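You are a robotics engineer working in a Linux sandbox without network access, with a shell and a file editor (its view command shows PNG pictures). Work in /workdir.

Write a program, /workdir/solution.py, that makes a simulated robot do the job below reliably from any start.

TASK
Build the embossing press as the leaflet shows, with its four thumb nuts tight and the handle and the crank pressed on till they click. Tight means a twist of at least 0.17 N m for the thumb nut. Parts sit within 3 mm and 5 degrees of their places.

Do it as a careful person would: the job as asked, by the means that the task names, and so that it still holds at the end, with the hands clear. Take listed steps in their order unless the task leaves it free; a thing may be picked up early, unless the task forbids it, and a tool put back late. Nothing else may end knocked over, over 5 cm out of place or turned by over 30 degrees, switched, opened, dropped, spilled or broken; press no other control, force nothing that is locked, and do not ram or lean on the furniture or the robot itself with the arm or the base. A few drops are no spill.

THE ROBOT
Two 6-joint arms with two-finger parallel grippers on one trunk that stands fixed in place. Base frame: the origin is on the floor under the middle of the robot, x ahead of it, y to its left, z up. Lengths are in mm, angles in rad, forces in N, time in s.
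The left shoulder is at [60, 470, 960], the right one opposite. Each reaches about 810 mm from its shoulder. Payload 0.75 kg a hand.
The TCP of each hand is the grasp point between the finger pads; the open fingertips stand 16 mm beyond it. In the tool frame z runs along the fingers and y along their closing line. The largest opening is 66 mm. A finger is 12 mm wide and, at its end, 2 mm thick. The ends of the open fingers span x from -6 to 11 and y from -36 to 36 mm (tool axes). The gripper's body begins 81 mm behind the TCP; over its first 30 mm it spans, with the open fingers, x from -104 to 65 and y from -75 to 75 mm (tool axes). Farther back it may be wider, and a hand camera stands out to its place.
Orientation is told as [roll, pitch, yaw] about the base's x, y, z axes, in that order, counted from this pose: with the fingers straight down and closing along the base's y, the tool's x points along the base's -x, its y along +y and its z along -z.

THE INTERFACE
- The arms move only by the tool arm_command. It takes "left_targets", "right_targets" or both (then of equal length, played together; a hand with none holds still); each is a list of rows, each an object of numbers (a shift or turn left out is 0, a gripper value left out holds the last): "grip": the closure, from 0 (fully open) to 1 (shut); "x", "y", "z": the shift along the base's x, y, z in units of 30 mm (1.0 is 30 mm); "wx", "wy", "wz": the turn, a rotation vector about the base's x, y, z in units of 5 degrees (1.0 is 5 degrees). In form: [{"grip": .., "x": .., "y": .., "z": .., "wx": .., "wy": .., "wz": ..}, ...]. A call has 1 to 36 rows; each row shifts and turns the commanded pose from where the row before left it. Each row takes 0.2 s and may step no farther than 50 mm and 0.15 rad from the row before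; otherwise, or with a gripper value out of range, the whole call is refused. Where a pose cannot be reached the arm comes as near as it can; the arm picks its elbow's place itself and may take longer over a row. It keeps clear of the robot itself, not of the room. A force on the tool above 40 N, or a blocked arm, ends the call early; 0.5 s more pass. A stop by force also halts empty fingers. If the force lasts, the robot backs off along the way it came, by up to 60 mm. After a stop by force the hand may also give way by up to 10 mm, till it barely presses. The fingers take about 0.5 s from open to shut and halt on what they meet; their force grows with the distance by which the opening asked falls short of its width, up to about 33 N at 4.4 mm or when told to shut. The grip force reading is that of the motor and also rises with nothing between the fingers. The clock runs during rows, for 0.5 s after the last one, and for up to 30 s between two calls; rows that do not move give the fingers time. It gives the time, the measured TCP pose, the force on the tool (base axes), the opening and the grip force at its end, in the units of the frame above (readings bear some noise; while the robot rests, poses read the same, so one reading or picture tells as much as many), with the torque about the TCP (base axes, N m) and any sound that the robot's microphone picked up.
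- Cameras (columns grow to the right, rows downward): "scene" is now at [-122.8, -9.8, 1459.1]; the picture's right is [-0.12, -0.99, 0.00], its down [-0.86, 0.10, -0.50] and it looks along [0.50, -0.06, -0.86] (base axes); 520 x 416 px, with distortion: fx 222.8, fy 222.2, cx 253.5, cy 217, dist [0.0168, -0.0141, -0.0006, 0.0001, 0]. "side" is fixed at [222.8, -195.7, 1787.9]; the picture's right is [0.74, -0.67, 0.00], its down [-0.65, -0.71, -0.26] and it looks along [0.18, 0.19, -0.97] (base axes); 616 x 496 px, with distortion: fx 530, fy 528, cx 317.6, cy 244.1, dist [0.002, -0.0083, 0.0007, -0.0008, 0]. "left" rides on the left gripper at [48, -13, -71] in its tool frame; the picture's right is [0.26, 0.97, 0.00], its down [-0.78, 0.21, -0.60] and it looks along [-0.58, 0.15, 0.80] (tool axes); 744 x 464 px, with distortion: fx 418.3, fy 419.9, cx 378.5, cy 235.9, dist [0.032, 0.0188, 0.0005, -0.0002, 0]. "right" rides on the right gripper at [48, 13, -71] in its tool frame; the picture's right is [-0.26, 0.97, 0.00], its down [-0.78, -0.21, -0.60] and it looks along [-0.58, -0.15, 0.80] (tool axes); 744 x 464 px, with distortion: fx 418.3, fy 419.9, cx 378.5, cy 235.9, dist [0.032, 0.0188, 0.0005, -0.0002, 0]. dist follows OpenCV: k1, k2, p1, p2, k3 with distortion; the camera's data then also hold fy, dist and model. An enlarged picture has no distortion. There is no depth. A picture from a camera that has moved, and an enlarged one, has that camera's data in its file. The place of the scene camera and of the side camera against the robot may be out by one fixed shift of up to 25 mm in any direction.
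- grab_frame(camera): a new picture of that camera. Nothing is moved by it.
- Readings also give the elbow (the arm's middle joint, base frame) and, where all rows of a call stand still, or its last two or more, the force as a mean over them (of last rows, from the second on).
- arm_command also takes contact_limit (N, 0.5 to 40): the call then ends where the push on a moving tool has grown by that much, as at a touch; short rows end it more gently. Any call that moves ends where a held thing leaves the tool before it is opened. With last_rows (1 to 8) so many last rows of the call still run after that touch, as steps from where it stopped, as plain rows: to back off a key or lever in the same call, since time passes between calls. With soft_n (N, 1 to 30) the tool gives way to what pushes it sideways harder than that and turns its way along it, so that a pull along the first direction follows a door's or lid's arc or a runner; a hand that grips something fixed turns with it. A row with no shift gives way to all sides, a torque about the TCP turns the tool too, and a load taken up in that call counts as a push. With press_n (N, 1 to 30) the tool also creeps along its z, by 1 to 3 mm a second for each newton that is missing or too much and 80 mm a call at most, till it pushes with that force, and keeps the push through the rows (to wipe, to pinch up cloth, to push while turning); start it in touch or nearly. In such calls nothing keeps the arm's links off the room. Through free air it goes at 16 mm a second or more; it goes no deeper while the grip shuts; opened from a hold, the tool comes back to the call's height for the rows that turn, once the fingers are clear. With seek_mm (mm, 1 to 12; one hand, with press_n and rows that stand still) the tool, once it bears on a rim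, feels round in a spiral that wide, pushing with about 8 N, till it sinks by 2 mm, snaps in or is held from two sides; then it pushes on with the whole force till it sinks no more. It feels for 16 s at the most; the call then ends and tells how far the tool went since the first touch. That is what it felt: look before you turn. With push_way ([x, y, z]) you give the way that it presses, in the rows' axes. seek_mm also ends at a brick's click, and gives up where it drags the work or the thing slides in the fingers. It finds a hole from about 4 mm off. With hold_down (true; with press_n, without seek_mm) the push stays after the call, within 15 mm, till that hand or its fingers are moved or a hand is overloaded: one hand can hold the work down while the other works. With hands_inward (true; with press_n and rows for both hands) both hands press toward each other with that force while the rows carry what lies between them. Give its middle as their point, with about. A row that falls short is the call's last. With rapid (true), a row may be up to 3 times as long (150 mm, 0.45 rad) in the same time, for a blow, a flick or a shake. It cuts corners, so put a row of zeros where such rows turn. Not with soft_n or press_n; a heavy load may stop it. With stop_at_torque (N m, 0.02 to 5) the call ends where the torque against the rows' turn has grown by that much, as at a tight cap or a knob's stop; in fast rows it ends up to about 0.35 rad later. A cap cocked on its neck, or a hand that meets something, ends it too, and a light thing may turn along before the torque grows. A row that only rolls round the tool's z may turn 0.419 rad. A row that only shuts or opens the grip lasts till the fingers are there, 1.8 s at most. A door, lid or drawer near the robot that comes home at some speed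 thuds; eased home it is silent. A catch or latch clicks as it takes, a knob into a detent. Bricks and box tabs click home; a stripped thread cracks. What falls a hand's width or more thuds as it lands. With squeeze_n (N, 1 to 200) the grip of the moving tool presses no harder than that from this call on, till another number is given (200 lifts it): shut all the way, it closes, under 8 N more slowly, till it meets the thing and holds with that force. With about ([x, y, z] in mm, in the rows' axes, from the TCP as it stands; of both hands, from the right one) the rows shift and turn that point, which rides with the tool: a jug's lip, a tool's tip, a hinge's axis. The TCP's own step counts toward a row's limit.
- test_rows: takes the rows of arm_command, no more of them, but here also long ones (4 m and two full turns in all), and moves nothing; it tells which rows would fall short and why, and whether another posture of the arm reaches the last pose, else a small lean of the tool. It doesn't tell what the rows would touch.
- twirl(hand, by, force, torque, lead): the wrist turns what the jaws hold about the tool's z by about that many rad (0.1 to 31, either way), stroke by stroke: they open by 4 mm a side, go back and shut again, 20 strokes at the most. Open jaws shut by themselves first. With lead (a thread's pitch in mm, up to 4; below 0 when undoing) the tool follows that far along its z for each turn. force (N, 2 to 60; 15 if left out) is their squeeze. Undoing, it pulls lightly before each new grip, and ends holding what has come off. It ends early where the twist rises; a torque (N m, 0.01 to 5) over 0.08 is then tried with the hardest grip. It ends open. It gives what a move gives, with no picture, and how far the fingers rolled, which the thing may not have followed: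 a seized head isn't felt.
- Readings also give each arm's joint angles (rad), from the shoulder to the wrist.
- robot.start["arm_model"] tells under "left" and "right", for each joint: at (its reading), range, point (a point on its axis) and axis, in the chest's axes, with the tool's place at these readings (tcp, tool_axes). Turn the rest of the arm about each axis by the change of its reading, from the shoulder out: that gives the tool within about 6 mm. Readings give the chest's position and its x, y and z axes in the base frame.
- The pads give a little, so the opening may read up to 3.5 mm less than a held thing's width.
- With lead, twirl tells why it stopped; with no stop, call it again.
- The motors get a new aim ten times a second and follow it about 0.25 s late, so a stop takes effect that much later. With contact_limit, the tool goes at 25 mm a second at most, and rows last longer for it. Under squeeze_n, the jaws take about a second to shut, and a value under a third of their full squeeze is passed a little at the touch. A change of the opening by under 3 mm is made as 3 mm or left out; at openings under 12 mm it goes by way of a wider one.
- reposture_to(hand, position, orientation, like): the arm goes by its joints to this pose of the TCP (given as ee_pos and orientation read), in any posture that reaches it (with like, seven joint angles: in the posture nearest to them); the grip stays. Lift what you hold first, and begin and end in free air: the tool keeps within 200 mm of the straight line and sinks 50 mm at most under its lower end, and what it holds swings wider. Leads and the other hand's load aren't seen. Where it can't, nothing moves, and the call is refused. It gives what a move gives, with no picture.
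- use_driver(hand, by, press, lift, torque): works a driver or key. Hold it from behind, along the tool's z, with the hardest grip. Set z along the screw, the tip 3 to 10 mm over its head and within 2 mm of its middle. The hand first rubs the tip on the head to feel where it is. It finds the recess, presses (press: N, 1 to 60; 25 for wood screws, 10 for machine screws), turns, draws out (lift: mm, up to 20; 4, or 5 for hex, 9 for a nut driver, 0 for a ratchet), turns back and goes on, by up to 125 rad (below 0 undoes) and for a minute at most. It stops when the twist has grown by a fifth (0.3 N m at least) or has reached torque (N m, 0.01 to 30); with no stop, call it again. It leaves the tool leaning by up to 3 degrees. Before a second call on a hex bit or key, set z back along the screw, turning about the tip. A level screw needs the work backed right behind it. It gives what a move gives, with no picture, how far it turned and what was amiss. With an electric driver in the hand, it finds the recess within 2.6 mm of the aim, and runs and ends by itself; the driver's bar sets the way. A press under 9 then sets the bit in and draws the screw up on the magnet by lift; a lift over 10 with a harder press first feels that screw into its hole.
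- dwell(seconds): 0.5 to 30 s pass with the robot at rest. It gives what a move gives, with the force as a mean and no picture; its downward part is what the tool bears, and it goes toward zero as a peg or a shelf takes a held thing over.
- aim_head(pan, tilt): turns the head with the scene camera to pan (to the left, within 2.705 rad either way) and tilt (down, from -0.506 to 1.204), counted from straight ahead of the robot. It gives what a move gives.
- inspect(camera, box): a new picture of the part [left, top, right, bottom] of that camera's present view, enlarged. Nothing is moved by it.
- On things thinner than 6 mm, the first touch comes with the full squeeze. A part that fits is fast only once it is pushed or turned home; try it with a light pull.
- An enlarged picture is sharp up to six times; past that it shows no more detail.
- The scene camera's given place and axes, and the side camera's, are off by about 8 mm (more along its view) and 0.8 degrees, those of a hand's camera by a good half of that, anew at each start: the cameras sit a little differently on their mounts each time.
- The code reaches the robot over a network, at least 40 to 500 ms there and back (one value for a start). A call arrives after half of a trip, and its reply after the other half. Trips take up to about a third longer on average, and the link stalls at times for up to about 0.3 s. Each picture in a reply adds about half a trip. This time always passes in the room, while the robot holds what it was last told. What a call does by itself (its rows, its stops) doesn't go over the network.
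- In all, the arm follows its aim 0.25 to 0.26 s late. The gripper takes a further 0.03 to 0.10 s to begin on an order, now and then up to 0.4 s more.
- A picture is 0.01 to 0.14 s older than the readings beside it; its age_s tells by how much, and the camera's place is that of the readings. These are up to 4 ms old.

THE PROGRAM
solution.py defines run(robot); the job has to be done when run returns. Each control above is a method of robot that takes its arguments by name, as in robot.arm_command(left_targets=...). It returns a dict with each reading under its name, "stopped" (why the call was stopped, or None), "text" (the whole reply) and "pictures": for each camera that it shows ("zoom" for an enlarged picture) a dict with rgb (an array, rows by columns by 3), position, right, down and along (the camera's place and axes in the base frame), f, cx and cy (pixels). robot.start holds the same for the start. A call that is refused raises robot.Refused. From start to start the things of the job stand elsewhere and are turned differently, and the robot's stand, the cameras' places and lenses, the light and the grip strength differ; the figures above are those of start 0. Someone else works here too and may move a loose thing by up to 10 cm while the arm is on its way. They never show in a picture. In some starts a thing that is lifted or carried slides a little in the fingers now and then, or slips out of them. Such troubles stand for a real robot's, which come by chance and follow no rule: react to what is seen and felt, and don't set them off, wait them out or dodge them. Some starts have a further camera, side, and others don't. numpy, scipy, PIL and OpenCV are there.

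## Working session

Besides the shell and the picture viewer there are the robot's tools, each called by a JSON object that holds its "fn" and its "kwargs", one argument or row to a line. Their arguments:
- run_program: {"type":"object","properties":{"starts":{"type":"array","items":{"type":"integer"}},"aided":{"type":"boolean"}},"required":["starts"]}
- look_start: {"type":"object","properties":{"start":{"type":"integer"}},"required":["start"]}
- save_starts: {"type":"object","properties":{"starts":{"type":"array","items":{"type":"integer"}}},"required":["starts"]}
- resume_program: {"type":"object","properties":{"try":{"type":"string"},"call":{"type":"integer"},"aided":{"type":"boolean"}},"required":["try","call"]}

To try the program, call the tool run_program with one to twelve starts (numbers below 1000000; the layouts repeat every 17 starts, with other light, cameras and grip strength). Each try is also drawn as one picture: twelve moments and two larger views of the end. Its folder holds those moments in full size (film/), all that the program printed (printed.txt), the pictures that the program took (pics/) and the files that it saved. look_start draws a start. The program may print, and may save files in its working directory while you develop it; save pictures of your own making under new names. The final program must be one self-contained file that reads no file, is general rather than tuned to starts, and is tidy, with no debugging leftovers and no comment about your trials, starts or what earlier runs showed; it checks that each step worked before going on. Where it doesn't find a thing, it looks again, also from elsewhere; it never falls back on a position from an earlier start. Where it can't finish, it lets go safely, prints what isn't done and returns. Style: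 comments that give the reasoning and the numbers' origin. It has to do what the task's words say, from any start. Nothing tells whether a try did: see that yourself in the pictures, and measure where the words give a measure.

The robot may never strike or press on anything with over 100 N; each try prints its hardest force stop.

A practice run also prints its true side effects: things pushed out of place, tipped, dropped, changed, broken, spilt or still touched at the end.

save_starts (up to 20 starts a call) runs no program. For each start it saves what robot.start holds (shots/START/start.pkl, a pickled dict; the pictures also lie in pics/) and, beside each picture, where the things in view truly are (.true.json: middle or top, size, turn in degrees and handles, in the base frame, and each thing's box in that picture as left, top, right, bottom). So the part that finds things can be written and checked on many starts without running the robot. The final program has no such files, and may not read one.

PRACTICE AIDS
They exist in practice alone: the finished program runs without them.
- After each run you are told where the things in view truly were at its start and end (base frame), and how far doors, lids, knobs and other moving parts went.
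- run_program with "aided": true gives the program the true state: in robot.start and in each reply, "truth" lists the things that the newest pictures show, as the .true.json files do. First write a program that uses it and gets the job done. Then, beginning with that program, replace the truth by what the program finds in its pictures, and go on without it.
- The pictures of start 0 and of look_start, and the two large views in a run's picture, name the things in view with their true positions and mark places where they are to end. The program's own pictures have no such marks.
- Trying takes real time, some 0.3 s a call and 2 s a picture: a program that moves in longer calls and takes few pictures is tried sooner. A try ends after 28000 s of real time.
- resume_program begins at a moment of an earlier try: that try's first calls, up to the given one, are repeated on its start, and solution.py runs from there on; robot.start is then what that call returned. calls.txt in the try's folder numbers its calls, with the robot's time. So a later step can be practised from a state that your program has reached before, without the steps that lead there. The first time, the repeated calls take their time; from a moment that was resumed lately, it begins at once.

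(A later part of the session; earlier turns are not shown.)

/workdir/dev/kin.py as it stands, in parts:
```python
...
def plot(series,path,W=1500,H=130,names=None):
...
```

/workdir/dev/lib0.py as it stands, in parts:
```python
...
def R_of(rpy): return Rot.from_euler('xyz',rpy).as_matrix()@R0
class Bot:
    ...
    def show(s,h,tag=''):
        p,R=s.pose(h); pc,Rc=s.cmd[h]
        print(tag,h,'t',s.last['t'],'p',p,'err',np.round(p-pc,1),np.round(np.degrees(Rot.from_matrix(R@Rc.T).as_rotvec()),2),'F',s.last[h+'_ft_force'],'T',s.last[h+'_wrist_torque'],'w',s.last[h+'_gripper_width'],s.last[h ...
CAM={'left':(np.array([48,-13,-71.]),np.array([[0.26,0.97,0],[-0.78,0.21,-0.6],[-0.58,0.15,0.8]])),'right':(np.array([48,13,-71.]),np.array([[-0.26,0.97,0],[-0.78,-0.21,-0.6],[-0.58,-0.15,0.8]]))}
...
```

```bash
cd /workdir
python3 - <<'E'
import json,numpy as np
np.set_printoptions(suppress=True,linewidth=200,precision=1)
def bp(n,pts,z,off=(0,0)):
    j=json.load(open(f'runs/006_start0/pics/{n:03d}_zoom.json')); o=[]
    for (u,v),zz in zip(pts,np.broadcast_to(z,len(pts))):
        u-=off[0];v-=off[1]
        d=np.array(j['along'])+np.array(j['right'])*(u-j['cx'])/j['f']+np.array(j['down'])*(v-j['cy'])/j['f']
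        p=np.array(j['position']); o.append((p+d*(zz-p[2])/d[2])[:2])
    return np.array(o)
def loc(P,c,ex): ex=ex/np.linalg.norm(ex); return (P-c)@np.array([ex,[-ex[1],ex[0]]]).T
C=bp(5,[(101,229),(419,56),(549,260),(226,440)],750); c=C.mean(0); ex=C[1]-C[0]+C[2]-C[3]
print('base',c,loc(C,c,ex).ravel())
print(loc(bp(5,[(199,253),(253,342),(427,129),(483,214),(157,271),(215,368),(237,202),(319,336),(362,135),(445,266)],750),c,ex).ravel())
C=bp(7,[(1347,128),(1482,-3),(1807,318),(1668,458)],763,(1232,0)); c=C.mean(0); ex=C[2]-C[1]+C[3]-C[0]
print('bridge',loc(C,c,ex).ravel(),loc(bp(7,[(1389,132),(1490,35),(1513,158),(1637,285),(1763,311),(1662,413),(1398,179),(1428,151),(1510,72),(1378,132),(1400,132),(1503,158),(1524,158)],763,(1232,0)),c,ex).ravel())
P=bp(6,[(905,73),(1120,285),(1210,370),(1175,336),(835,7),(846,19),(1143,258),(1098,303),(1130,280),(1114,297)],762,(616,0)); c=P[:2].mean(0)
print('steel',loc(P,c,P[1]-P[0]).ravel())
P=bp(6,[(800,168),(1018,383),(1071,436),(733,103),(747,117),(760,75),(704,131)],762,(616,0)); c=P[:2].mean(0)
print('brass',loc(P,c,P[1]-P[0]).ravel())
P=bp(9,[(847,655),(941,578),(817,655),(857,624),(883,648),(843,681),(907,585),(947,553),(973,577),(933,610)],819,(616,500)); c=P[:2].mean(0)
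print('frame',loc(P,c,P[1]-P[0]).ravel())
P=bp(9,[(950,736),(1025,675),(1053,700),(977,762),(952,832),(1050,752)],[822]*4+[760]*2,(616,500)); c=P[:4].mean(0)
print('guard',loc(P,c,P[1]-P[0]).ravel())
P=bp(9,[(1038,602),(1188,682),(1003,648),(1032,665),(1060,632),(1123,714),(1153,731),(1012,672),(1133,742)],[752]*7+[746]*2,(616,500)); c=P[:2].mean(0)
print('handle',loc(P,c,P[1]-P[0]).ravel())
E
```

```text
base [533.4 -55. ] [-93.8  61.9  94.5  62.3  93.4 -62.3 -94.1 -61.9]
[-57.3  26.9 -57.3 -25.9  77.   26.6  77.5 -25.7 -80.3  29.1 -80.4 -28.1 -27.   40.6 -27.2 -39.3  46.5  40.1  46.4 -39.4]
bridge [-78.5 -35.2 -78.2  35.2  78.9  35.9  77.8 -35.9] [-67.2 -25.2 -66.6  27.2 -30.5   0.8  30.2   0.2  66.6  26.3  66.  -26.1 -53.4 -35.  -53.  -19.8 -52.4  22.7 -69.9 -28.1 -64.5 -22.3 -32.9  -1.9 -27.8   3.7]
steel [-54.3   0.   54.3   0.   97.5   1.   80.5   0.9 -89.7  -0.9 -83.7  -1.2  53.3  14.   53.3 -11.1  55.5   4.2  55.7  -5. ]
brass [-54.5   0.   54.5  -0.   80.6  -0.2 -88.7  -0.3 -81.4  -0.4 -89.2  15.2 -88.7 -16.3]
frame [-26.3   0.   26.3  -0.  -35.3   8.4 -13.6   7.8 -13.3  -7.7 -35.6  -7.8  13.8   7.2  36.2   7.   36.3  -8.7  13.7  -8.8]
guard [-20.9   8.   20.5   8.   21.1  -8.1 -20.7  -8.  -27.    0.9  29.8   0.7]
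handle [-38.3   0.   38.3  -0.  -39.6 -27.7 -24.4 -28.3 -22.3  -7.8  21.9 -28.3  37.3 -28.7 -31.9 -32.5  31.1 -34.6]
```

```bash
cd /workdir; mkdir -p src; cat > src/a_geom.py <<'E'
import itertools

import cv2
import numpy as np
from scipy.spatial.transform import Rotation

# ----------------------------------------------------------------------------------------------
# Poses: 4 x 4 matrices in mm. A "step" is a shift and a rotation vector, both in the outer axes,
# the turn being about the pose's own origin.
# ----------------------------------------------------------------------------------------------

X, Y, Z = np.eye(3)
DEG = np.pi / 180


def rot(vector):
    return cv2.Rodrigues(np.asarray(vector, float))[0]


def rotvec(matrix):
    return Rotation.from_matrix(matrix[:3, :3]).as_rotvec()


def norm(v):
    return np.sqrt((np.asarray(v, float) ** 2).sum(-1))


def unit(v):
    return np.asarray(v, float) / np.maximum(norm(v), 1e-9)[..., None]


def wrap(angle, period=2 * np.pi):
    return (angle + period / 2) % period - period / 2


def pose(position=(0, 0, 0), axes=None):
    T = np.eye(4)
    T[:3, 3] = position
    if axes is not None:
        T[:3, :3] = axes
    return T


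def flat_pose(x, y, z, yaw=0.0):
    return pose((x, y, z), rot(Z * yaw))


def turn(vector):
    return pose(axes=rot(vector))


def yaw_of(T):
    return np.arctan2(T[1, 0], T[0, 0])


def inv(T):
    return pose(-T[:3, :3].T @ T[:3, 3], T[:3, :3].T)


def apply(T, points):
    return np.asarray(points, float) @ T[:3, :3].T + T[:3, 3]


def shifted(T, shift):
    return pose(T[:3, 3] + shift, T[:3, :3])


def stepped(T, step):
    return pose(T[:3, 3] + step[:3], rot(step[3:]) @ T[:3, :3])


def step_between(A, B):
    return np.r_[B[:3, 3] - A[:3, 3], rotvec(B[:3, :3] @ A[:3, :3].T)]


def skew(v):
    return np.array([[0, -v[2], v[1]], [v[2], 0, -v[0]], [-v[1], v[0], 0]])


def spread(xy, z, tilt, yaw):
    """Covariance of a step from standard deviations in mm and degrees."""
    return np.diag(np.array([xy, xy, z, tilt * DEG, tilt * DEG, yaw * DEG]) ** 2)


def in_axes(R, cov):
    """The covariance of a step, after its axes have been turned by R."""
    both = np.kron(np.eye(2), R[:3, :3])
    return both @ cov @ both.T


# ----------------------------------------------------------------------------------------------
# Shapes: unions of convex solids, which give edges to look for, hide edges, and collide.
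# ----------------------------------------------------------------------------------------------

class Solid:
    """A convex solid: bounding planes (outward normal, offset), and samples of its edges.

    An edge sample is [point, tangent, normal 1, normal 2, radius]. The point lies on the axis of
    the edge's rounding, so the side of a rod is just an edge with no faces and a large radius.
    """

    def __init__(self, planes, edges, corners, colour):
        self.planes = np.asarray(planes, float)
        self.edges = np.asarray(edges, float).reshape(-1, 13)
        self.corners = np.asarray(corners, float)
        self.colour = colour
        self.middle = self.corners.mean(0)
        self.reach = norm(self.corners - self.middle).max()

    def moved(self, T):
        R = T[:3, :3]
        normals = self.planes[:, :3] @ R.T
        edges = self.edges.copy()
        edges[:, :12] = (edges[:, :12].reshape(-1, 3) @ R.T).reshape(-1, 12)
        edges[:, :3] += T[:3, 3]
        return Solid(np.c_[normals, self.planes[:, 3] + normals @ T[:3, 3]], edges,
                     apply(T, self.corners), self.colour)


def line_samples(a, b, n1, n2, radius, pitch):
    count = max(1, int(round(norm(b - a) / pitch)))
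    return [np.r_[a + (b - a) * (i + 0.5) / count, unit(b - a), n1, n2, radius] for i in range(count)]


def ring_samples(centre, axis, radius, facing, pitch):
    """The rim of a rod (facing 1) or of a hole (facing -1) in a face whose normal is axis."""
    u = np.roll(axis, 1)
    v = np.cross(axis, u)
    count = max(12, int(2 * np.pi * radius / pitch))
    spokes = [u * np.cos(a) + v * np.sin(a) for a in (np.arange(count) + 0.5) * 2 * np.pi / count]
    return [np.r_[centre + radius * s, np.cross(axis, s), axis, facing * s, 0] for s in spokes]


def box(xs, ys, zs, colour, rounding=0.2, holes=(), pitch=2.0):
    """A box with rounded edges; holes are (x, y, radius) and go through it along z."""
    lo, hi = np.sort(np.array([xs, ys, zs], float), axis=1).T
    ends = np.array([lo + rounding, hi - rounding])
    edges = []
    for along, i, j in itertools.product(range(3), (0, 1), (0, 1)):
        first, second = (along + 1) % 3, (along + 2) % 3
        a, b = ends.copy()
        a[first] = b[first] = ends[i, first]
        a[second] = b[second] = ends[j, second]
        edges += line_samples(a, b, np.eye(3)[first] * (2 * i - 1), np.eye(3)[second] * (2 * j - 1), rounding, pitch)
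    for x, y, radius in holes:
        edges += ring_samples(np.array([x, y, hi[2]]), Z, radius, -1, 1.2)
        edges += ring_samples(np.array([x, y, lo[2]]), -Z, radius, -1, 1.2)
    planes = np.r_[np.c_[np.eye(3), hi], np.c_[-np.eye(3), -lo]]
    return Solid(planes, edges, list(itertools.product(*zip(lo, hi))), colour)


def rod(axis, through, span, radius, colour, bevel=(0, 0), bore=0, pitch=2.0):
    """A round rod along one of the part's axes; its two ends may be bevelled, and it may be bored."""
    ends = [np.asarray(through, float) + axis * s for s in span]
    edges = []
    for end, way, cut in zip(ends, (-axis, axis), bevel):
        edges += ring_samples(end, way, radius - cut, 1, 0.75 * pitch)
        if bore:
            edges += ring_samples(end, way, bore, -1, 1.2)
    a, b = ends[0] + axis * bevel[0], ends[1] - axis * bevel[1]
    none = np.zeros(3)
    edges += line_samples(a, b, none, none, radius, pitch) + line_samples(b, a, none, none, radius, pitch)
    u = np.roll(axis, 1)
    spokes = [u * np.cos(k * np.pi / 6) + np.cross(axis, u) * np.sin(k * np.pi / 6) for k in range(12)]
    planes = [np.r_[s, s @ ends[0] + radius] for s in spokes]
    planes += [np.r_[-axis, -axis @ ends[0]], np.r_[axis, axis @ ends[1]]]
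    return Solid(planes, edges, [end + radius * s for end in ends for s in spokes], colour)


def depth_in(solids, points):
    """How deep each point lies in the union; outside it is minus the distance, underrated at corners."""
    depth = np.full(len(points), -1e3)
    for solid in solids:
        depth = np.maximum(depth, (solid.planes[:, 3] - points @ solid.planes[:, :3].T).min(1))
    return depth


def hidden(solids, points, eye, owners=None, margin=-0.15):
    """Which points have a solid between them and the eye. A point's own solid doesn't count."""
    result = np.zeros(len(points), bool)
    rays = eye - points
    lengths = norm(rays)
    rays = rays / lengths[:, None]
    for index, solid in enumerate(solids):
        offset = solid.middle - points
        nearest = np.clip((offset * rays).sum(1), 0, lengths)
        near = (norm(offset - nearest[:, None] * rays) < solid.reach + margin) & ~result
        if owners is not None:
            near &= owners != index
        if not near.any():
            continue
        room = solid.planes[:, 3] + margin - points[near] @ solid.planes[:, :3].T
        rate = rays[near] @ solid.planes[:, :3].T
        rate[np.abs(rate) < 1e-9] = 1e-9
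        meet = room / rate
        enter = np.maximum(np.where(rate < 0, meet, -1e9).max(1), 0.5)
        leave = np.minimum(np.where(rate > 0, meet, 1e9).min(1), lengths[near])
        result[near] = enter < leave
    return result


def joined(*solids):
    """One part from several solids: edges that lie in a seam or inside it are dropped."""
    for solid in solids:
        e = solid.edges
        others = [s for s in solids if s is not solid]
        keep = np.ones(len(e), bool)
        for out, back in ((e[:, 6:9], e[:, 9:12]), (e[:, 9:12], e[:, 6:9])):
            keep &= depth_in(others, e[:, :3] + out * (e[:, 12:] + 0.4) + back * (e[:, 12:] - 0.4)) < 0
        solid.edges = e[keep]
    return list(solids)


def placed(solids, T):
    return [solid.moved(T) for solid in solids]
E
cat > src/c_vision.py <<'E'


# ----------------------------------------------------------------------------------------------
# Vision: a shape's edges are projected into a picture and drawn onto the picture's edges.
# ----------------------------------------------------------------------------------------------

class View:
    """An enlarged (so undistorted) picture, with the camera's pose as far as it is known."""

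    def __init__(self, picture, T=None):
        self.rgb = np.ascontiguousarray(picture["rgb"])
        self.f = picture["f"]
        self.centre = np.array([picture["cx"], picture["cy"]], float)
        self.size = np.array(self.rgb.shape[1::-1])
        self.T = camera_pose(picture) if T is None else T
        # In logarithms a shadow only adds to the brightness, so brightness is given less weight
        # than the two colour differences. The 14 grey levels keep the grain of dark areas down.
        logs = np.log(cv2.GaussianBlur(self.rgb.astype(np.float32), (0, 0), 1.0) + 14)
        self.tones = logs @ np.array([[0.25, 0.25, 0.25], [1, -1, 0], [0.45, 0.45, -0.9]], np.float32).T
        self._ridges = {}

    @property
    def eye(self):
        return self.T[:3, 3]

    def project(self, points):
        local = (np.asarray(points, float) - self.eye) @ self.T[:3, :3]
        return self.centre + self.f * local[..., :2] / np.maximum(local[..., 2:], 1.0)

    def ray(self, pixel):
        return unit(self.T[:3, :3] @ np.r_[(np.asarray(pixel) - self.centre) / self.f, 1])

    def on_level(self, pixel, z):
        ray = self.ray(pixel)
        return self.eye + ray * (z - self.eye[2]) / ray[2]

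    def inside(self, pixels, border=4):
        return ((pixels > border) & (pixels < self.size - 1 - border)).all(-1)

    def ridges(self, cell):
        """For 8 directions, how clearly an edge runs near each cell of that many pixels (0 to 1)."""
        if cell not in self._ridges:
            gx, gy = (cv2.Sobel(self.tones, cv2.CV_32F, *order, scale=1 / 8) for order in ((1, 0), (0, 1)))
            xx, xy, yy = (gx * gx).sum(2), (gx * gy).sum(2), (gy * gy).sum(2)
            floor = 3 * np.median(xx + yy)
            maps = []
            for angle in np.arange(8) * np.pi / 8:
                across = np.maximum((xx - yy) * np.cos(2 * angle) + 2 * xy * np.sin(2 * angle) - 0.6 * (xx + yy), 0)
                clear = (across / (across + 0.4 * (floor + 0.008 ** 2))).astype(np.float32)
                clear = cv2.dilate(cv2.blur(clear, (3, 3)), np.ones((cell | 1, cell | 1), np.uint8))
                maps.append(cv2.GaussianBlur(clear[::cell, ::cell], (0, 0), 0.7))
            self._ridges[cell] = np.array(maps)
        return self._ridges[cell]


def camera_pose(picture):
    u, _, vt = np.linalg.svd(np.array([picture["right"], picture["down"], picture["along"]], float).T)
    return pose(picture["position"], u @ vt)


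class Outline:
    """The edge samples of a shape at pose T that the view should show."""

    def __init__(self, view, solids, T, screens=(), most=700):
        edges = np.concatenate([s.edges for s in solids])
        owners = np.concatenate([np.full(len(s.edges), i) for i, s in enumerate(solids)])
        eye = apply(inv(T), view.eye)
        axis, tangent, n1, n2 = (edges[:, i:i + 3] for i in (0, 3, 6, 9))
        sight = unit(eye - axis)
        face1, face2 = (n1 * sight).sum(1), (n2 * sight).sum(1)
        is_round = norm(n1) == 0
        crease = (face1 > 0.05) & (face2 > 0.05)
        outward = unit(np.cross(tangent, sight))
        outward[(outward * (n1 + n2)).sum(1) < 0] *= -1
        points = axis + edges[:, 12:] * np.where(crease[:, None], unit(n1 + n2), outward)
        keep = (is_round | (face1 > 0.05) | (face2 > 0.05)) & (np.abs((tangent * sight).sum(1)) < 0.97)
        keep &= ~(crease & (edges[:, 12] > 0.9))        # a well rounded crease shows no sharp line
        keep &= view.inside(view.project(apply(T, points)))
        index = np.flatnonzero(keep)
        index = index[~hidden(solids, points[index], eye, owners[index])]
        if screens:
            index = index[~hidden(screens, apply(T, points[index]), view.eye, margin=0.2)]
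        if len(index) > most:
            index = index[np.linspace(0, len(index) - 1, most).astype(int)]
        self.points, self.tangents, self.outward = points[index], tangent[index], outward[index]
        self.crease, self.owners = crease[index], owners[index]
        self.colours = np.array([s.colour for s in solids])[self.owners]

    def seen(self, view, T):
        """World points, their pixels, and the edges' outward normals in the picture."""
        world = apply(T, self.points)
        pixels = view.project(world)
        along = unit(view.project(world + 0.1 * self.tangents @ T[:3, :3].T) - pixels)
        normals = np.c_[-along[:, 1], along[:, 0]]
        out = view.project(world + 0.1 * self.outward @ T[:3, :3].T) - pixels
        normals[(normals * out).sum(1) < 0] *= -1
        return world, pixels, normals


def best_shift(view, pixels, normals, reach, cell):
    """The shift in pixels, within reach, that lays the outline best on edges; and its score."""
    maps = view.ridges(cell)
    n = int(np.ceil(reach / cell))
    padded = np.pad(maps, ((0, 0), (n, n + 1), (n, n + 1)))
    windows = np.lib.stride_tricks.sliding_window_view(padded, (2 * n + 1, 2 * n + 1), axis=(1, 2))
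    use = view.inside(pixels, 0)
    cells = np.round(pixels[use] / cell).astype(int)
    ways = np.round(np.arctan2(normals[use, 1], normals[use, 0]) * 8 / np.pi).astype(int) % 8
    score = windows[ways, cells[:, 1], cells[:, 0]].sum(0) / max(len(pixels), 1)
    rows, columns = np.mgrid[-n:n + 1, -n:n + 1]
    score = score * (1 - 0.12 * (rows ** 2 + columns ** 2) / max(n, 1) ** 2)    # of equals, the nearer
    row, column = np.unravel_index(score.argmax(), score.shape)
    return cell * np.array([column - n, row - n], float), score[row, column]


def edge_candidates(view, pixels, normals, reach):
    """The three strongest edges across each sample: their offsets in pixels and their clearness."""
    offsets = np.arange(-reach - 2, reach + 3, dtype=np.float32)
    along = np.c_[-normals[:, 1], normals[:, 0]]
    profile = 0
    for side in (-3, -1, 1, 3):
        line = ((pixels + side * along)[:, None] + offsets[None, :, None] * normals[:, None]).astype(np.float32)
        profile = profile + cv2.remap(view.tones, line, None, cv2.INTER_LINEAR, borderMode=cv2.BORDER_REPLICATE) / 4
    slope = norm(profile[:, 2:] - profile[:, :-2]) / 2
    before, here, after = slope[:, :-2], slope[:, 1:-1], slope[:, 2:]
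    peaks = np.where((here >= before) & (here > after), here, 0)
    top = np.argsort(-peaks, axis=1)[:, :3]
    before, here, after, peaks = (np.take_along_axis(a, top, 1) for a in (before, here, after, peaks))
    found = top - reach + np.clip(0.5 * (after - before) / np.maximum(2 * here - before - after, 1e-9), -0.5, 0.5)
    faint = 3.5 * np.percentile(slope, 30) + 0.004
    clearness = peaks ** 2 / (peaks ** 2 + faint ** 2) * np.sqrt(peaks / np.maximum(peaks[:, :1], 1e-9))
    return found, clearness


class Fit:
    """A fitted pose, the information that the picture gave on it, and the share of edges found."""

    def __init__(self, T, information=None, hits=(), owners=()):
        self.T = T
        self.information = np.zeros((6, 6)) if information is None else information
        self.hits, self.owners = np.asarray(hits), np.asarray(owners)
        self.quality = float(np.sum(hits) / max(len(hits), 25))


def refine(view, solids, T, prior, cov, screens=(), reaches=(10, 5, 3)):
    """Robust Gauss-Newton from T, held toward the prior pose with its covariance."""
    stiffness = np.linalg.inv(cov)
    for reach in reaches:
        outline = Outline(view, solids, T, screens)
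        count = len(outline.points)
        if count < 12:
            return Fit(T)
        _, start, normals = outline.seen(view, T)
        found, clearness = edge_candidates(view, start, normals, reach)
        # Neighbouring samples share their errors, so all of them count as 40 good to 0.7 pixels.
        trust = min(1.0, 40 / count) / 0.7 ** 2
        for width in reach * np.array([0.7, 0.55, 0.45, 0.4]):
            world = apply(T, outline.points)
            local = (world - view.eye) @ view.T[:3, :3]
            miss = found - ((view.project(world) - start) * normals).sum(1)[:, None]
            belief = clearness * np.exp(-0.5 * (miss / width) ** 2)
            total = belief.sum(1) + 1e-9
            residual = (belief * miss).sum(1) / total
            weight = trust * total / (total + 0.25)
            gradient = np.c_[normals, -(normals * local[:, :2]).sum(1) / local[:, 2]] * view.f / local[:, 2:]
            gradient = gradient @ view.T[:3, :3].T
            J = np.c_[gradient, np.cross(world - T[:3, 3], gradient)]
            information = J.T @ (J * weight[:, None])
            pull = J.T @ (weight * residual) + stiffness @ step_between(T, prior)
            T = stepped(T, np.linalg.solve(information + stiffness, pull))
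    slack = 1.0 + 0.12 * view.f / norm(T[:3, 3] - view.eye)       # a pixel, and the shapes' 0.12 mm
    hits = ((clearness > 0.35) & (np.abs(miss) < slack)).any(1)
    return Fit(T, information, hits, outline.owners)


def locate(view, solids, prior, cov, screens=(), reach=4.0, turns=(0,)):
    """Fit a shape that may be up to reach mm off its prior pose, and turned about z by any of turns."""
    middle = apply(prior, np.mean([s.middle for s in solids], axis=0))
    scale = view.f / ((middle - view.eye) @ view.T[:3, 2])
    cell = int(np.clip(round(max(reach * scale / 12, 0.6 * scale)), 2, 8))
    guesses = []
    for angle in turns:
        T = stepped(prior, np.r_[0, 0, 0, 0, 0, angle])
        outline = Outline(view, solids, T, screens, most=300)
        if len(outline.points) < 12:
            continue
        shift, score = best_shift(view, *outline.seen(view, T)[1:], reach * scale, cell)
        # The likeliest shift in space that gives this shift in the picture.
        A = np.array([view.project(middle + way) - view.project(middle) for way in np.eye(3)]).T
        gain = cov[:3, :3] @ A.T @ np.linalg.inv(A @ cov[:3, :3] @ A.T + np.eye(2))
        guesses.append((score, shifted(T, gain @ shift)))
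    guesses.sort(key=lambda guess: -guess[0])
    fits = [refine(view, solids, T, prior, cov, screens, (2 * cell + 3, cell + 2, 3)) for _, T in guesses[:2]]
    return max(fits, key=lambda fit: fit.quality, default=Fit(prior))
E
cat > dev/vis.py <<'E'
import sys,json,glob,pickle,os
import numpy as np,cv2
np.set_printoptions(suppress=True,linewidth=220,precision=2)
for f in sorted(glob.glob('/workdir/src/*.py')): exec(compile(open(f).read(),f,'exec'))
def loadpic(path):
    j=json.load(open(path[:-3]+'json')); j['rgb']=cv2.imread(path)[:,:,::-1]; return j
def draw(view,items,im=None,sc=1):
    if im is None: im=cv2.resize(view.rgb[:,:,::-1],None,fx=sc,fy=sc,interpolation=cv2.INTER_CUBIC).copy()
    for it in items:
        solids,T=it[:2]; o=Outline(view,solids,T,it[2] if len(it)>2 else ())
        for p in o.seen(view,T)[1]:
            cv2.circle(im,tuple(int(x) for x in ((p+.5)*sc-.5)*16),12,it[3] if len(it)>3 else (0,255,0),-1,cv2.LINE_AA,4)
    return im
def sheet(ims,cols,path,sc=1):
    ims=[cv2.resize(i,None,fx=sc,fy=sc,interpolation=cv2.INTER_AREA) for i in ims]
    H=max(i.shape[0] for i in ims);W=max(i.shape[1] for i in ims)
    n=-(-len(ims)//cols); M=np.zeros((n*H,cols*W,3),np.uint8)
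    for k,i in enumerate(ims): M[k//cols*H:k//cols*H+i.shape[0],k%cols*W:k%cols*W+i.shape[1]]=i
    cv2.imwrite(path,M)
E
cat > dev/dims.py <<'E'
from vis import *
S=(-1,1)
def base(p):
    s=[box((p['x0'],p['x0']+186),(-62,62),(p['z0'],p['h']),'teal',p['r'],pitch=3)]
    for a in S:
        for b in S:
            s.append(rod(Z,(a*p['sx'],b*p['sy'],0),(p['h'],p['sh']),p['sr'],'steel',(0,p['sb']),pitch=3))
            s.append(rod(Z,(a*p['px'],b*p['py'],0),(p['h'],p['ph']),p['pr'],'steel',(0,p['pb'])))
        s.append(rod(Z,(p['gx'],a*p['gy'],0),(p['h'],p['ph']),p['pr'],'steel',(0,p['pb'])))
    return joined(*s)
def frame(p): return joined(*[box((-8,8),(a*p['g'],a*36),(0,p['h']),'teal',0.05,holes=[(0,a*26,p['hr'])]) for a in S],box((-8,8),(-p['g'],p['g']),(0,p['s']),'teal',0.05))
def block(p):
    w,b,l,h=p['w'],p['b'],p['l'],p['h']
    return joined(box((-w,w),(-p['s'],p['s']),(0,p['f']),'bronze'),*[box((-w,w),(a*p['s'],a*b),(0,h),'bronze') for a in S],*[box((c*p['i'],c*w),(a*b,a*l),(0,h),'bronze') for a in S for c in S])
def pad(p):
    w,b,l,h=p['w'],p['b'],p['l'],p['h']
    return joined(box((-w,w),(-b,b),(0,h),'black'),*[box((c*p['i'],c*w),(a*b,a*l),(0,h),'black') for a in S for c in S])
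def bridge(p): return joined(box((-p['m'],p['m']),(-p['w'],p['w']),(0,8),'teal',holes=[(a*p['hx'],0,p['hr']) for a in S]),*[box((a*p['m'],a*78),(-36,36),(0,8),'teal',holes=[(a*p['sx'],b*26,p['sr']) for b in S]) for a in S])
O=(0,0,0)
def brass(p): return joined(rod(X,O,(-p['l'],p['l']),p['r'],'brass'),rod(X,O,(-p['g1'],-p['l']),p['s'],'steel'),rod(X,O,(p['l'],p['e']),p['s'],'steel'),rod(X,O,(-p['g0'],-p['g1']),p['gr'],'white'))
def steel(p): return joined(*brass(p),rod(X,O,(p['e'],p['e2']),p['s2'],'steel',(0,1)))
def guard(p): return joined(box((-p['w'],p['b']),(-p['l'],p['l']),(0,76),'red',.6),box((p['b'],p['w']),(-p['l'],p['l']),(76-p['t'],76),'red',.6),*[box((p['b'],p['w']),(a*p['i'],a*p['l']),(0,76-p['t']),'red',.6) for a in S],*[rod(Z,(p['x'],a*p['y'],0),(0,p['h']),p['r'],'red',bore=p['br']) for a in S])
def nut(p): return [rod(Z,O,(0,14),p['r'],'yellow',bore=p['b'])]
def handle(p): return joined(box((-p['l'],p['l']),(-p['w'],p['w']),(p['u'],p['h']),'black',2),*[box((a*p['i'],a*p['l']),(-p['w'],p['w']),(0,p['u']+3),'black',2) for a in S],*[rod(Z,(a*30,0,0),(-p['p'],0),p['pr'],'black',(1,0)) for a in S])
def crank(p): return joined(rod(X,O,(0,p['h']),p['hr'],'black',bore=4.3),box((p['h'],p['a']),(-p['y0'],p['y1']),(-p['w'],p['w']),'black',2),rod(X,(0,p['ky'],0),(p['a'],p['k']),p['kr'],'red',(0,1.5)))
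def plate(p): return joined(box((-50,50),(-22,22),(p['u'],41),'white',p['r']),*[rod(Z,(a*p['x'],p['y'],0),(0,p['u']),p['lr'],'white') for a in S])
P=dict(base=dict(x0=-103,z0=0.5,h=10,r=1,sx=67,sy=26,sh=110,sr=3,sb=1,px=37,py=40,ph=22,pr=3,pb=1,gx=-90,gy=28),
frame=dict(g=13.5,h=73,hr=3.7,s=10),block=dict(w=11.5,b=12.7,l=17,h=28,s=5.6,f=17,i=8.9),pad=dict(w=11.5,b=12.7,l=17,h=10,i=8.9),
bridge=dict(m=53,w=22,hx=30,hr=3.7,sx=67,sr=3.8),brass=dict(l=53,r=13.5,g1=82,g0=89,gr=15.5,s=5,e=79),steel=dict(l=53,r=13.5,g1=82,g0=89,gr=15.5,s=5,e=82,e2=98,s2=4),
guard=dict(w=8.5,b=-5.5,l=21,t=3,i=18,x=0,y=28,h=14,r=7,br=3.6),nut=dict(r=12.4,b=3.5),handle=dict(l=38,w=6,u=20,h=30,i=22,p=7,pr=3),
crank=dict(h=16,hr=8,a=22,y0=8,y1=40,w=7,ky=32,k=48,kr=8),plate=dict(u=33,r=1.5,x=37,y=0,lr=7))
def corner_ref(view,solids,T): pass
def solve(name,obs,fixed=(),it=4):
    "obs: list of [view,T]; numeric parameter jacobian by nearest-sample matching"
    from scipy.spatial import cKDTree
    fn=globals()[name]; p=P[name]; keys=[k for k in p if k not in fixed]
    for _ in range(it):
        sol=fn(p); alts=[fn({**p,k:p[k]+0.02}) for k in keys]
        H=np.eye(len(keys))/1.5**2; g=np.zeros(len(keys)); qs=[]
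        for ob in obs:
            v,T=ob[:2]; scr=ob[2] if len(ob)>2 else ()
            f=refine(v,sol,T,T,spread(3,3,1.5,3),scr,reaches=(6,4)); T=ob[1]=f.T; qs.append(f.quality)
            o=Outline(v,sol,T,scr,most=9999); w,px,n=o.seen(v,T)
            if len(px)<20: continue
            found,cl=edge_candidates(v,px,n,6); b=cl*np.exp(-.5*(found/2.2)**2); t=b.sum(1)+1e-9; r=(b*found).sum(1)/t; W=t/(t+.25)
            Jp=[]
            for a in alts:
                o2=Outline(v,a,T,scr,most=9999); d,i=cKDTree(np.c_[o2.points,o2.tangents*3]).query(np.c_[o.points,o.tangents*3])
                j=((o2.seen(v,T)[1][i]-px)*n).sum(1)/0.02; j[np.abs(j)>2*v.f/norm(T[:3,3]-v.eye)]=0; Jp.append(j)
            Jp=np.array(Jp).T
            Jt=np.array([((o.seen(v,stepped(T,e*1e-4))[1]-px)*n).sum(1)/1e-4 for e in np.eye(6)]).T
            A=Jt.T@(Jt*W[:,None])+np.linalg.inv(spread(3,3,1,3)); B=Jt.T@(Jp*W[:,None]); Ai=np.linalg.inv(A)
            H+=Jp.T@(Jp*W[:,None])-B.T@Ai@B; g+=Jp.T@(W*r)-B.T@Ai@(Jt.T@(W*r))
        d=np.linalg.solve(H,g)
        for k,x in zip(keys,d): p[k]+=x
    sd=np.sqrt(np.diag(np.linalg.inv(H)))
    print(name,' '.join('%s=%.2f(%.2f)'%(k,p[k],s) for k,s in zip(keys,sd)),'q',np.round(qs,2))
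def pic(run,n): return View(loadpic(f'/workdir/runs/{run}/pics/{n:03d}_zoom.png'))
def find(name,v,T,reach=25,turns=(0,),tilt=2):
    return [v,locate(v,globals()[name](P[name]),T,spread(20,4,tilt,5),reach=reach,turns=turns).T]
E
cat > /tmp/d1.py <<'E'
import sys; sys.path.insert(0,'/workdir/dev')
from dims import *
A='006_start0';B='009_start0'; ims=[]
def F(x,y,z,yaw): return flat_pose(x,y,z,yaw*DEG)
def go(name,lst,fixed=(),**k):
    obs=[find(name,pic(r,n),T,**k) for r,n,T in lst]
    solve(name,obs,fixed)
    for v,T in obs:
        sol=globals()[name](P[name]); im=draw(v,[(sol,T)])
        px=v.project(apply(T,np.concatenate([s.corners for s in sol]))); lo=np.maximum(px.min(0)-10,0).astype(int); hi=(px.max(0)+10).astype(int)
        im=im[lo[1]:hi[1],lo[0]:hi[0]]; s=300/max(im.shape[:2]); ims.append(cv2.resize(im,None,fx=s,fy=s,interpolation=cv2.INTER_AREA))
b=F(516,-57,740,-13)@pose((10,0,0))
go('base',[(A,5,b),(A,14,b),(B,22,b)],turns=np.array([-4,0,4])*DEG,reach=35)
go('frame',[(A,9,F(618,284,746,-90)),(A,17,F(603,284,746,-90)),(A,17,F(603,342,746,-90))])
go('block',[(A,9,F(532,281,746,-90)),(A,9,F(548,343,746,-126)),(B,5,F(517,281,746,-90)),(B,11,F(517,281,746,-90)),(A,17,F(533,343,746,-126))],('h',),turns=np.array([-4,0,4])*DEG)
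go('pad',[(B,13,F(451,281,746,-90)),(A,17,F(451,281,746,-90))],('h',),turns=np.array([-4,0,4])*DEG)
go('bridge',[(A,7,F(491,-330,755,-90)),(A,15,F(491,-330,755,-90))])
go('brass',[(A,6,F(585,-331,762,-90)),(A,15,F(570,-331,762,-90))])
go('steel',[(A,6,F(641,-331,762,-90)),(A,15,F(626,-331,762,-90))])
go('guard',[(A,9,F(618,220,746,-90)),(A,17,F(603,220,746,-90)),(B,15,F(603,220,746,-90))])
go('nut',[(A,18,F(389,343,746,-90)),(A,11,F(404,281,746,-90))])
go('crank',[(A,18,F(473,205,754,180)),(A,10,F(488,205,754,180)),(B,14,F(473,205,754,180))],turns=np.array([-4,0,4])*DEG)
v=pic(A,9); c=v.on_level((1075-616,700-500),746)
go('handle',[(A,9,F(*c,-70)@turn(-X*np.pi/2))],turns=np.array([-8,-4,0,4,8])*DEG)
sheet(ims,6,'v/a.png')
E
time python3 /tmp/d1.py
```

```text
base x0=-101.76(0.09) z0=-0.72(0.75) h=12.46(0.77) r=1.89(0.52) sx=66.35(0.08) sy=26.03(0.03) sh=107.85(0.70) sr=2.53(0.02) sb=0.45(0.06) px=36.14(0.07) py=39.27(0.06) ph=24.28(0.70) pr=2.31(0.04) pb=0.24(0.06) gx=-88.50(0.13) gy=28.07(0.09) q [0.87 0.77 0.69]
frame g=13.26(0.05) h=73.16(0.32) hr=3.14(0.07) s=4.30(0.25) q [0.96 0.89 0.87]
block w=11.61(0.03) b=12.57(0.04) l=17.01(0.04) s=5.60(0.02) f=17.28(0.12) i=8.72(0.03) q [0.83 0.98 0.98 0.95 0.8 ]
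pad w=11.78(0.06) b=12.61(0.09) l=17.08(0.12) i=8.81(0.05) q [0.92 0.74]
bridge m=51.94(0.06) w=22.07(0.04) hx=29.99(0.07) hr=3.26(0.05) sx=66.00(0.06) sr=3.46(0.04) q [0.85 0.8 ]
brass l=53.93(0.13) r=12.77(0.04) g1=80.43(0.19) g0=89.30(0.20) gr=14.89(0.12) s=4.61(0.05) e=80.07(0.26) q [0.86 0.79]
steel l=53.77(0.12) r=13.64(0.04) g1=79.88(0.19) g0=88.67(0.20) gr=14.68(0.16) s=4.87(0.05) e=83.35(0.36) e2=99.26(0.33) s2=3.68(0.09) q [0.82 0.64]
guard w=8.66(0.03) b=-5.31(0.18) l=20.30(0.08) t=1.97(0.29) i=18.46(0.09) x=-0.49(0.05) y=27.59(0.10) h=13.49(0.10) r=7.20(0.04) br=3.17(0.06) q [0.73 0.86 0.82]
nut r=12.08(0.05) b=2.30(0.11) q [0.71 0.95]
crank h=14.84(0.12) hr=7.95(0.05) a=20.75(0.12) y0=8.11(0.13) y1=40.52(0.21) w=7.44(0.09) ky=32.42(0.18) k=45.33(0.19) kr=7.96(0.04) q [0.77 0.7  0.8 ]
handle l=37.85(0.13) w=5.89(0.42) u=19.61(0.38) h=30.42(0.61) i=21.86(0.14) p=5.97(0.39) pr=3.24(0.10) q [0.7]
real	0m17.804s
user	0m17.420s
sys	0m0.372s
```

View /workdir/v/a.png

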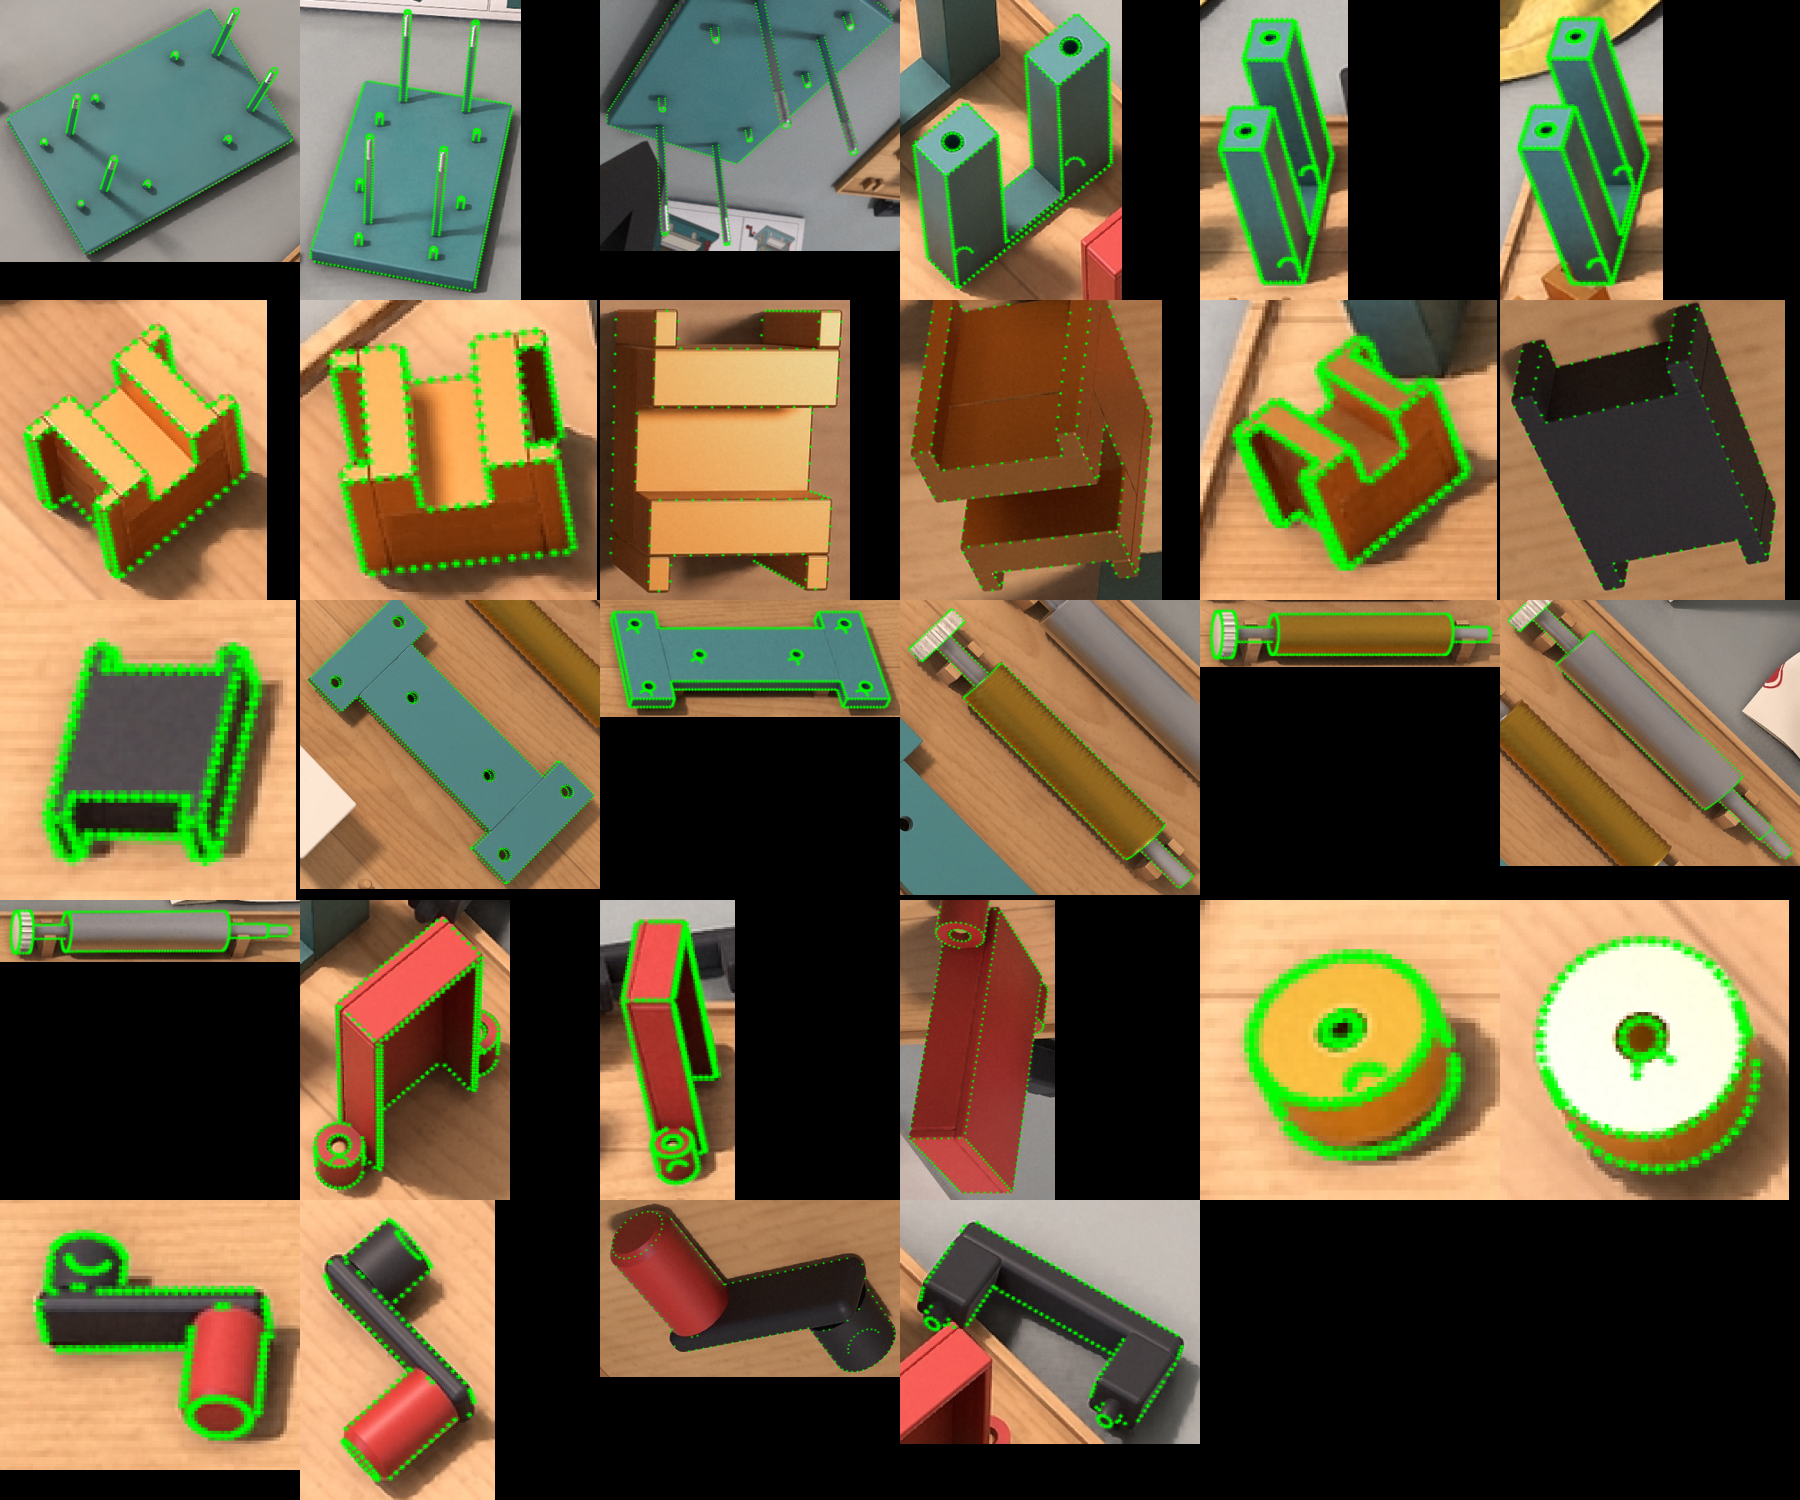

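```bash
cd /workdir; python3 - <<'E'
import re
s=open('src/a_geom.py').read()
s=s.replace('''def ring_samples(centre, axis, radius, facing, pitch):
    """The rim of a rod (facing 1) or of a hole (facing -1) in a face whose normal is axis."""''','''def ring_samples(centre, axis, radius, is_hole, pitch):
    """The rim of a rod or of a hole in a face whose normal is axis. A hole shows only with its face."""''')
s=s.replace("axis, facing * s, 0]","axis, axis if is_hole else s, 0]").replace("radius, -1, 1.2)","radius, True, 1.2)").replace("bore, -1, 1.2)","bore, True, 1.2)").replace("radius - cut, 1, 0.75","radius - cut, False, 0.75")
s=s.replace("""        solid.edges = e[keep]""","""        solid.edges = e[keep | ((e[:, 6:9] == e[:, 9:12]).all(1))]""")
open('src/a_geom.py','w').write(s)
s=open('src/c_vision.py').read()
a=s.index("        # In logarithms"); b=s.index("        self._ridges = {}")
s=s[:a]+'''        # Changes are taken relative to the level midway across an edge, so that edges in the shade
        # count like lit ones and none is shifted. The 14 grey levels keep the grain of dark areas down.
        smooth = cv2.GaussianBlur(self.rgb.astype(np.float32), (0, 0), 1.0)
        patch = np.ones((11, 11), np.uint8)
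        level = cv2.blur((cv2.dilate(smooth, patch) + cv2.erode(smooth, patch)) / 2, (5, 5)) + 14
        self.slopes = [cv2.transform(cv2.Sobel(smooth, cv2.CV_32F, *order, scale=1 / 8) / level, TONES)
                       for order in ((1, 0), (0, 1))]
'''+s[b:]
s=s.replace('''class View:''','''# Brightness and two colour differences. A shadow changes only the first, so it weighs less.
TONES = np.array([[0.25, 0.25, 0.25], [1, -1, 0], [0.45, 0.45, -0.9]], np.float32)


class View:''')
s=s.replace("gx, gy = (cv2.Sobel(self.tones, cv2.CV_32F, *order, scale=1 / 8) for order in ((1, 0), (0, 1)))","gx, gy = self.slopes")
a=s.index("    offsets = np.arange(-reach - 2"); b=s.index("    before, here, after = slope")
s=s[:a]+'''    offsets = np.arange(-reach - 1, reach + 2)
    along = np.c_[-normals[:, 1], normals[:, 0]]
    change = 0
    for side in (-3, -1, 1, 3):
        line = ((pixels + side * along)[:, None] + offsets[None, :, None] * normals[:, None]).astype(np.float32)
        for slopes, share in zip(view.slopes, normals.T):
            change = change + cv2.remap(slopes, line, None, cv2.INTER_LINEAR) * share[:, None, None] / 4
    slope = norm(change)
'''+s[b:]
open('src/c_vision.py','w').write(s)
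E
cat dev/lib0.py > solution.py; cat >> solution.py <<'E'
def run(robot):
    b=Bot(robot); L=[]
    rng=np.random.default_rng(1)
    def shot(h,tag,box=None):
        H,W=robot.start['pictures'][h]['rgb'].shape[:2]
        pic=robot.inspect(camera=h,box=box or [0,0,W,H])['pictures']['zoom']
        L.append((tag,h,b.cmd[h],{k:v for k,v in b.last.items() if k!='pictures'},pic))
    def grip(h,g): b.last=robot.arm_command(**{h+'_targets':[{'grip':g}]*4})
    park={'left':[300,400,1080],'right':[300,-400,1080]}
    for h in park: b.go(h,park[h],R_of([0,0,0]))
    for h,s in (('left',1),('right',-1)):
        b.go(h,[560,s*330,1200],R_of([0,-1.1,0]))
        for g in (0,0.25,0.5,0.75,1,0):
            grip(h,g); shot(h,'finger')
    b.go('left',[500,90,1150],R_of([0,-1.2,-0.5])); b.go('right',[430,-60,1080],R_of([0,-1.1,1.2]))
    shot('right','other')
    b.go('left',[500,90,1150],R_of([0,-1.2,-0.5])@Rot.from_euler('z',1.2).as_matrix()); shot('right','other')
    for h in park: b.go(h,park[h],R_of([0,0,0]))
    P=np.array([t['centre'] for t in robot.start['truth'] if t['name']=='press base'][0]); P[2]=770
    for h,s in (('left',1),('right',-1)):
        n=0
        while n<30:
            R=R_of([rng.uniform(-.3,.3)*(n%2),rng.uniform(-.4,.3)*(n%2),-s*0.9+rng.uniform(-1.3,1.3)])
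            c,A=CAM[h]; ray=A[2]-0.15*A[1]; ray/=np.linalg.norm(ray)
            p=P-R@(c+rng.uniform(230,380)*ray); w=p-200*R[:,2]
            if p[2]<900 or p[0]<260 or np.linalg.norm(w-[60,s*470,960])>590: continue
            old=b.cmd[h]; rows=b.rows(h,p,R); b.cmd[h]=old
            if 'would fall short' in robot.test_rows(**{h+'_targets':rows})['text']: continue
            b.go(h,p,R); b.go(h,p,R); shot(h,'base'); n+=1
        b.go(h,park[h],R_of([0,0,0]))
    pickle.dump((robot.start,L),open('log.pkl','wb'))
E
```

```text
(no output)
```

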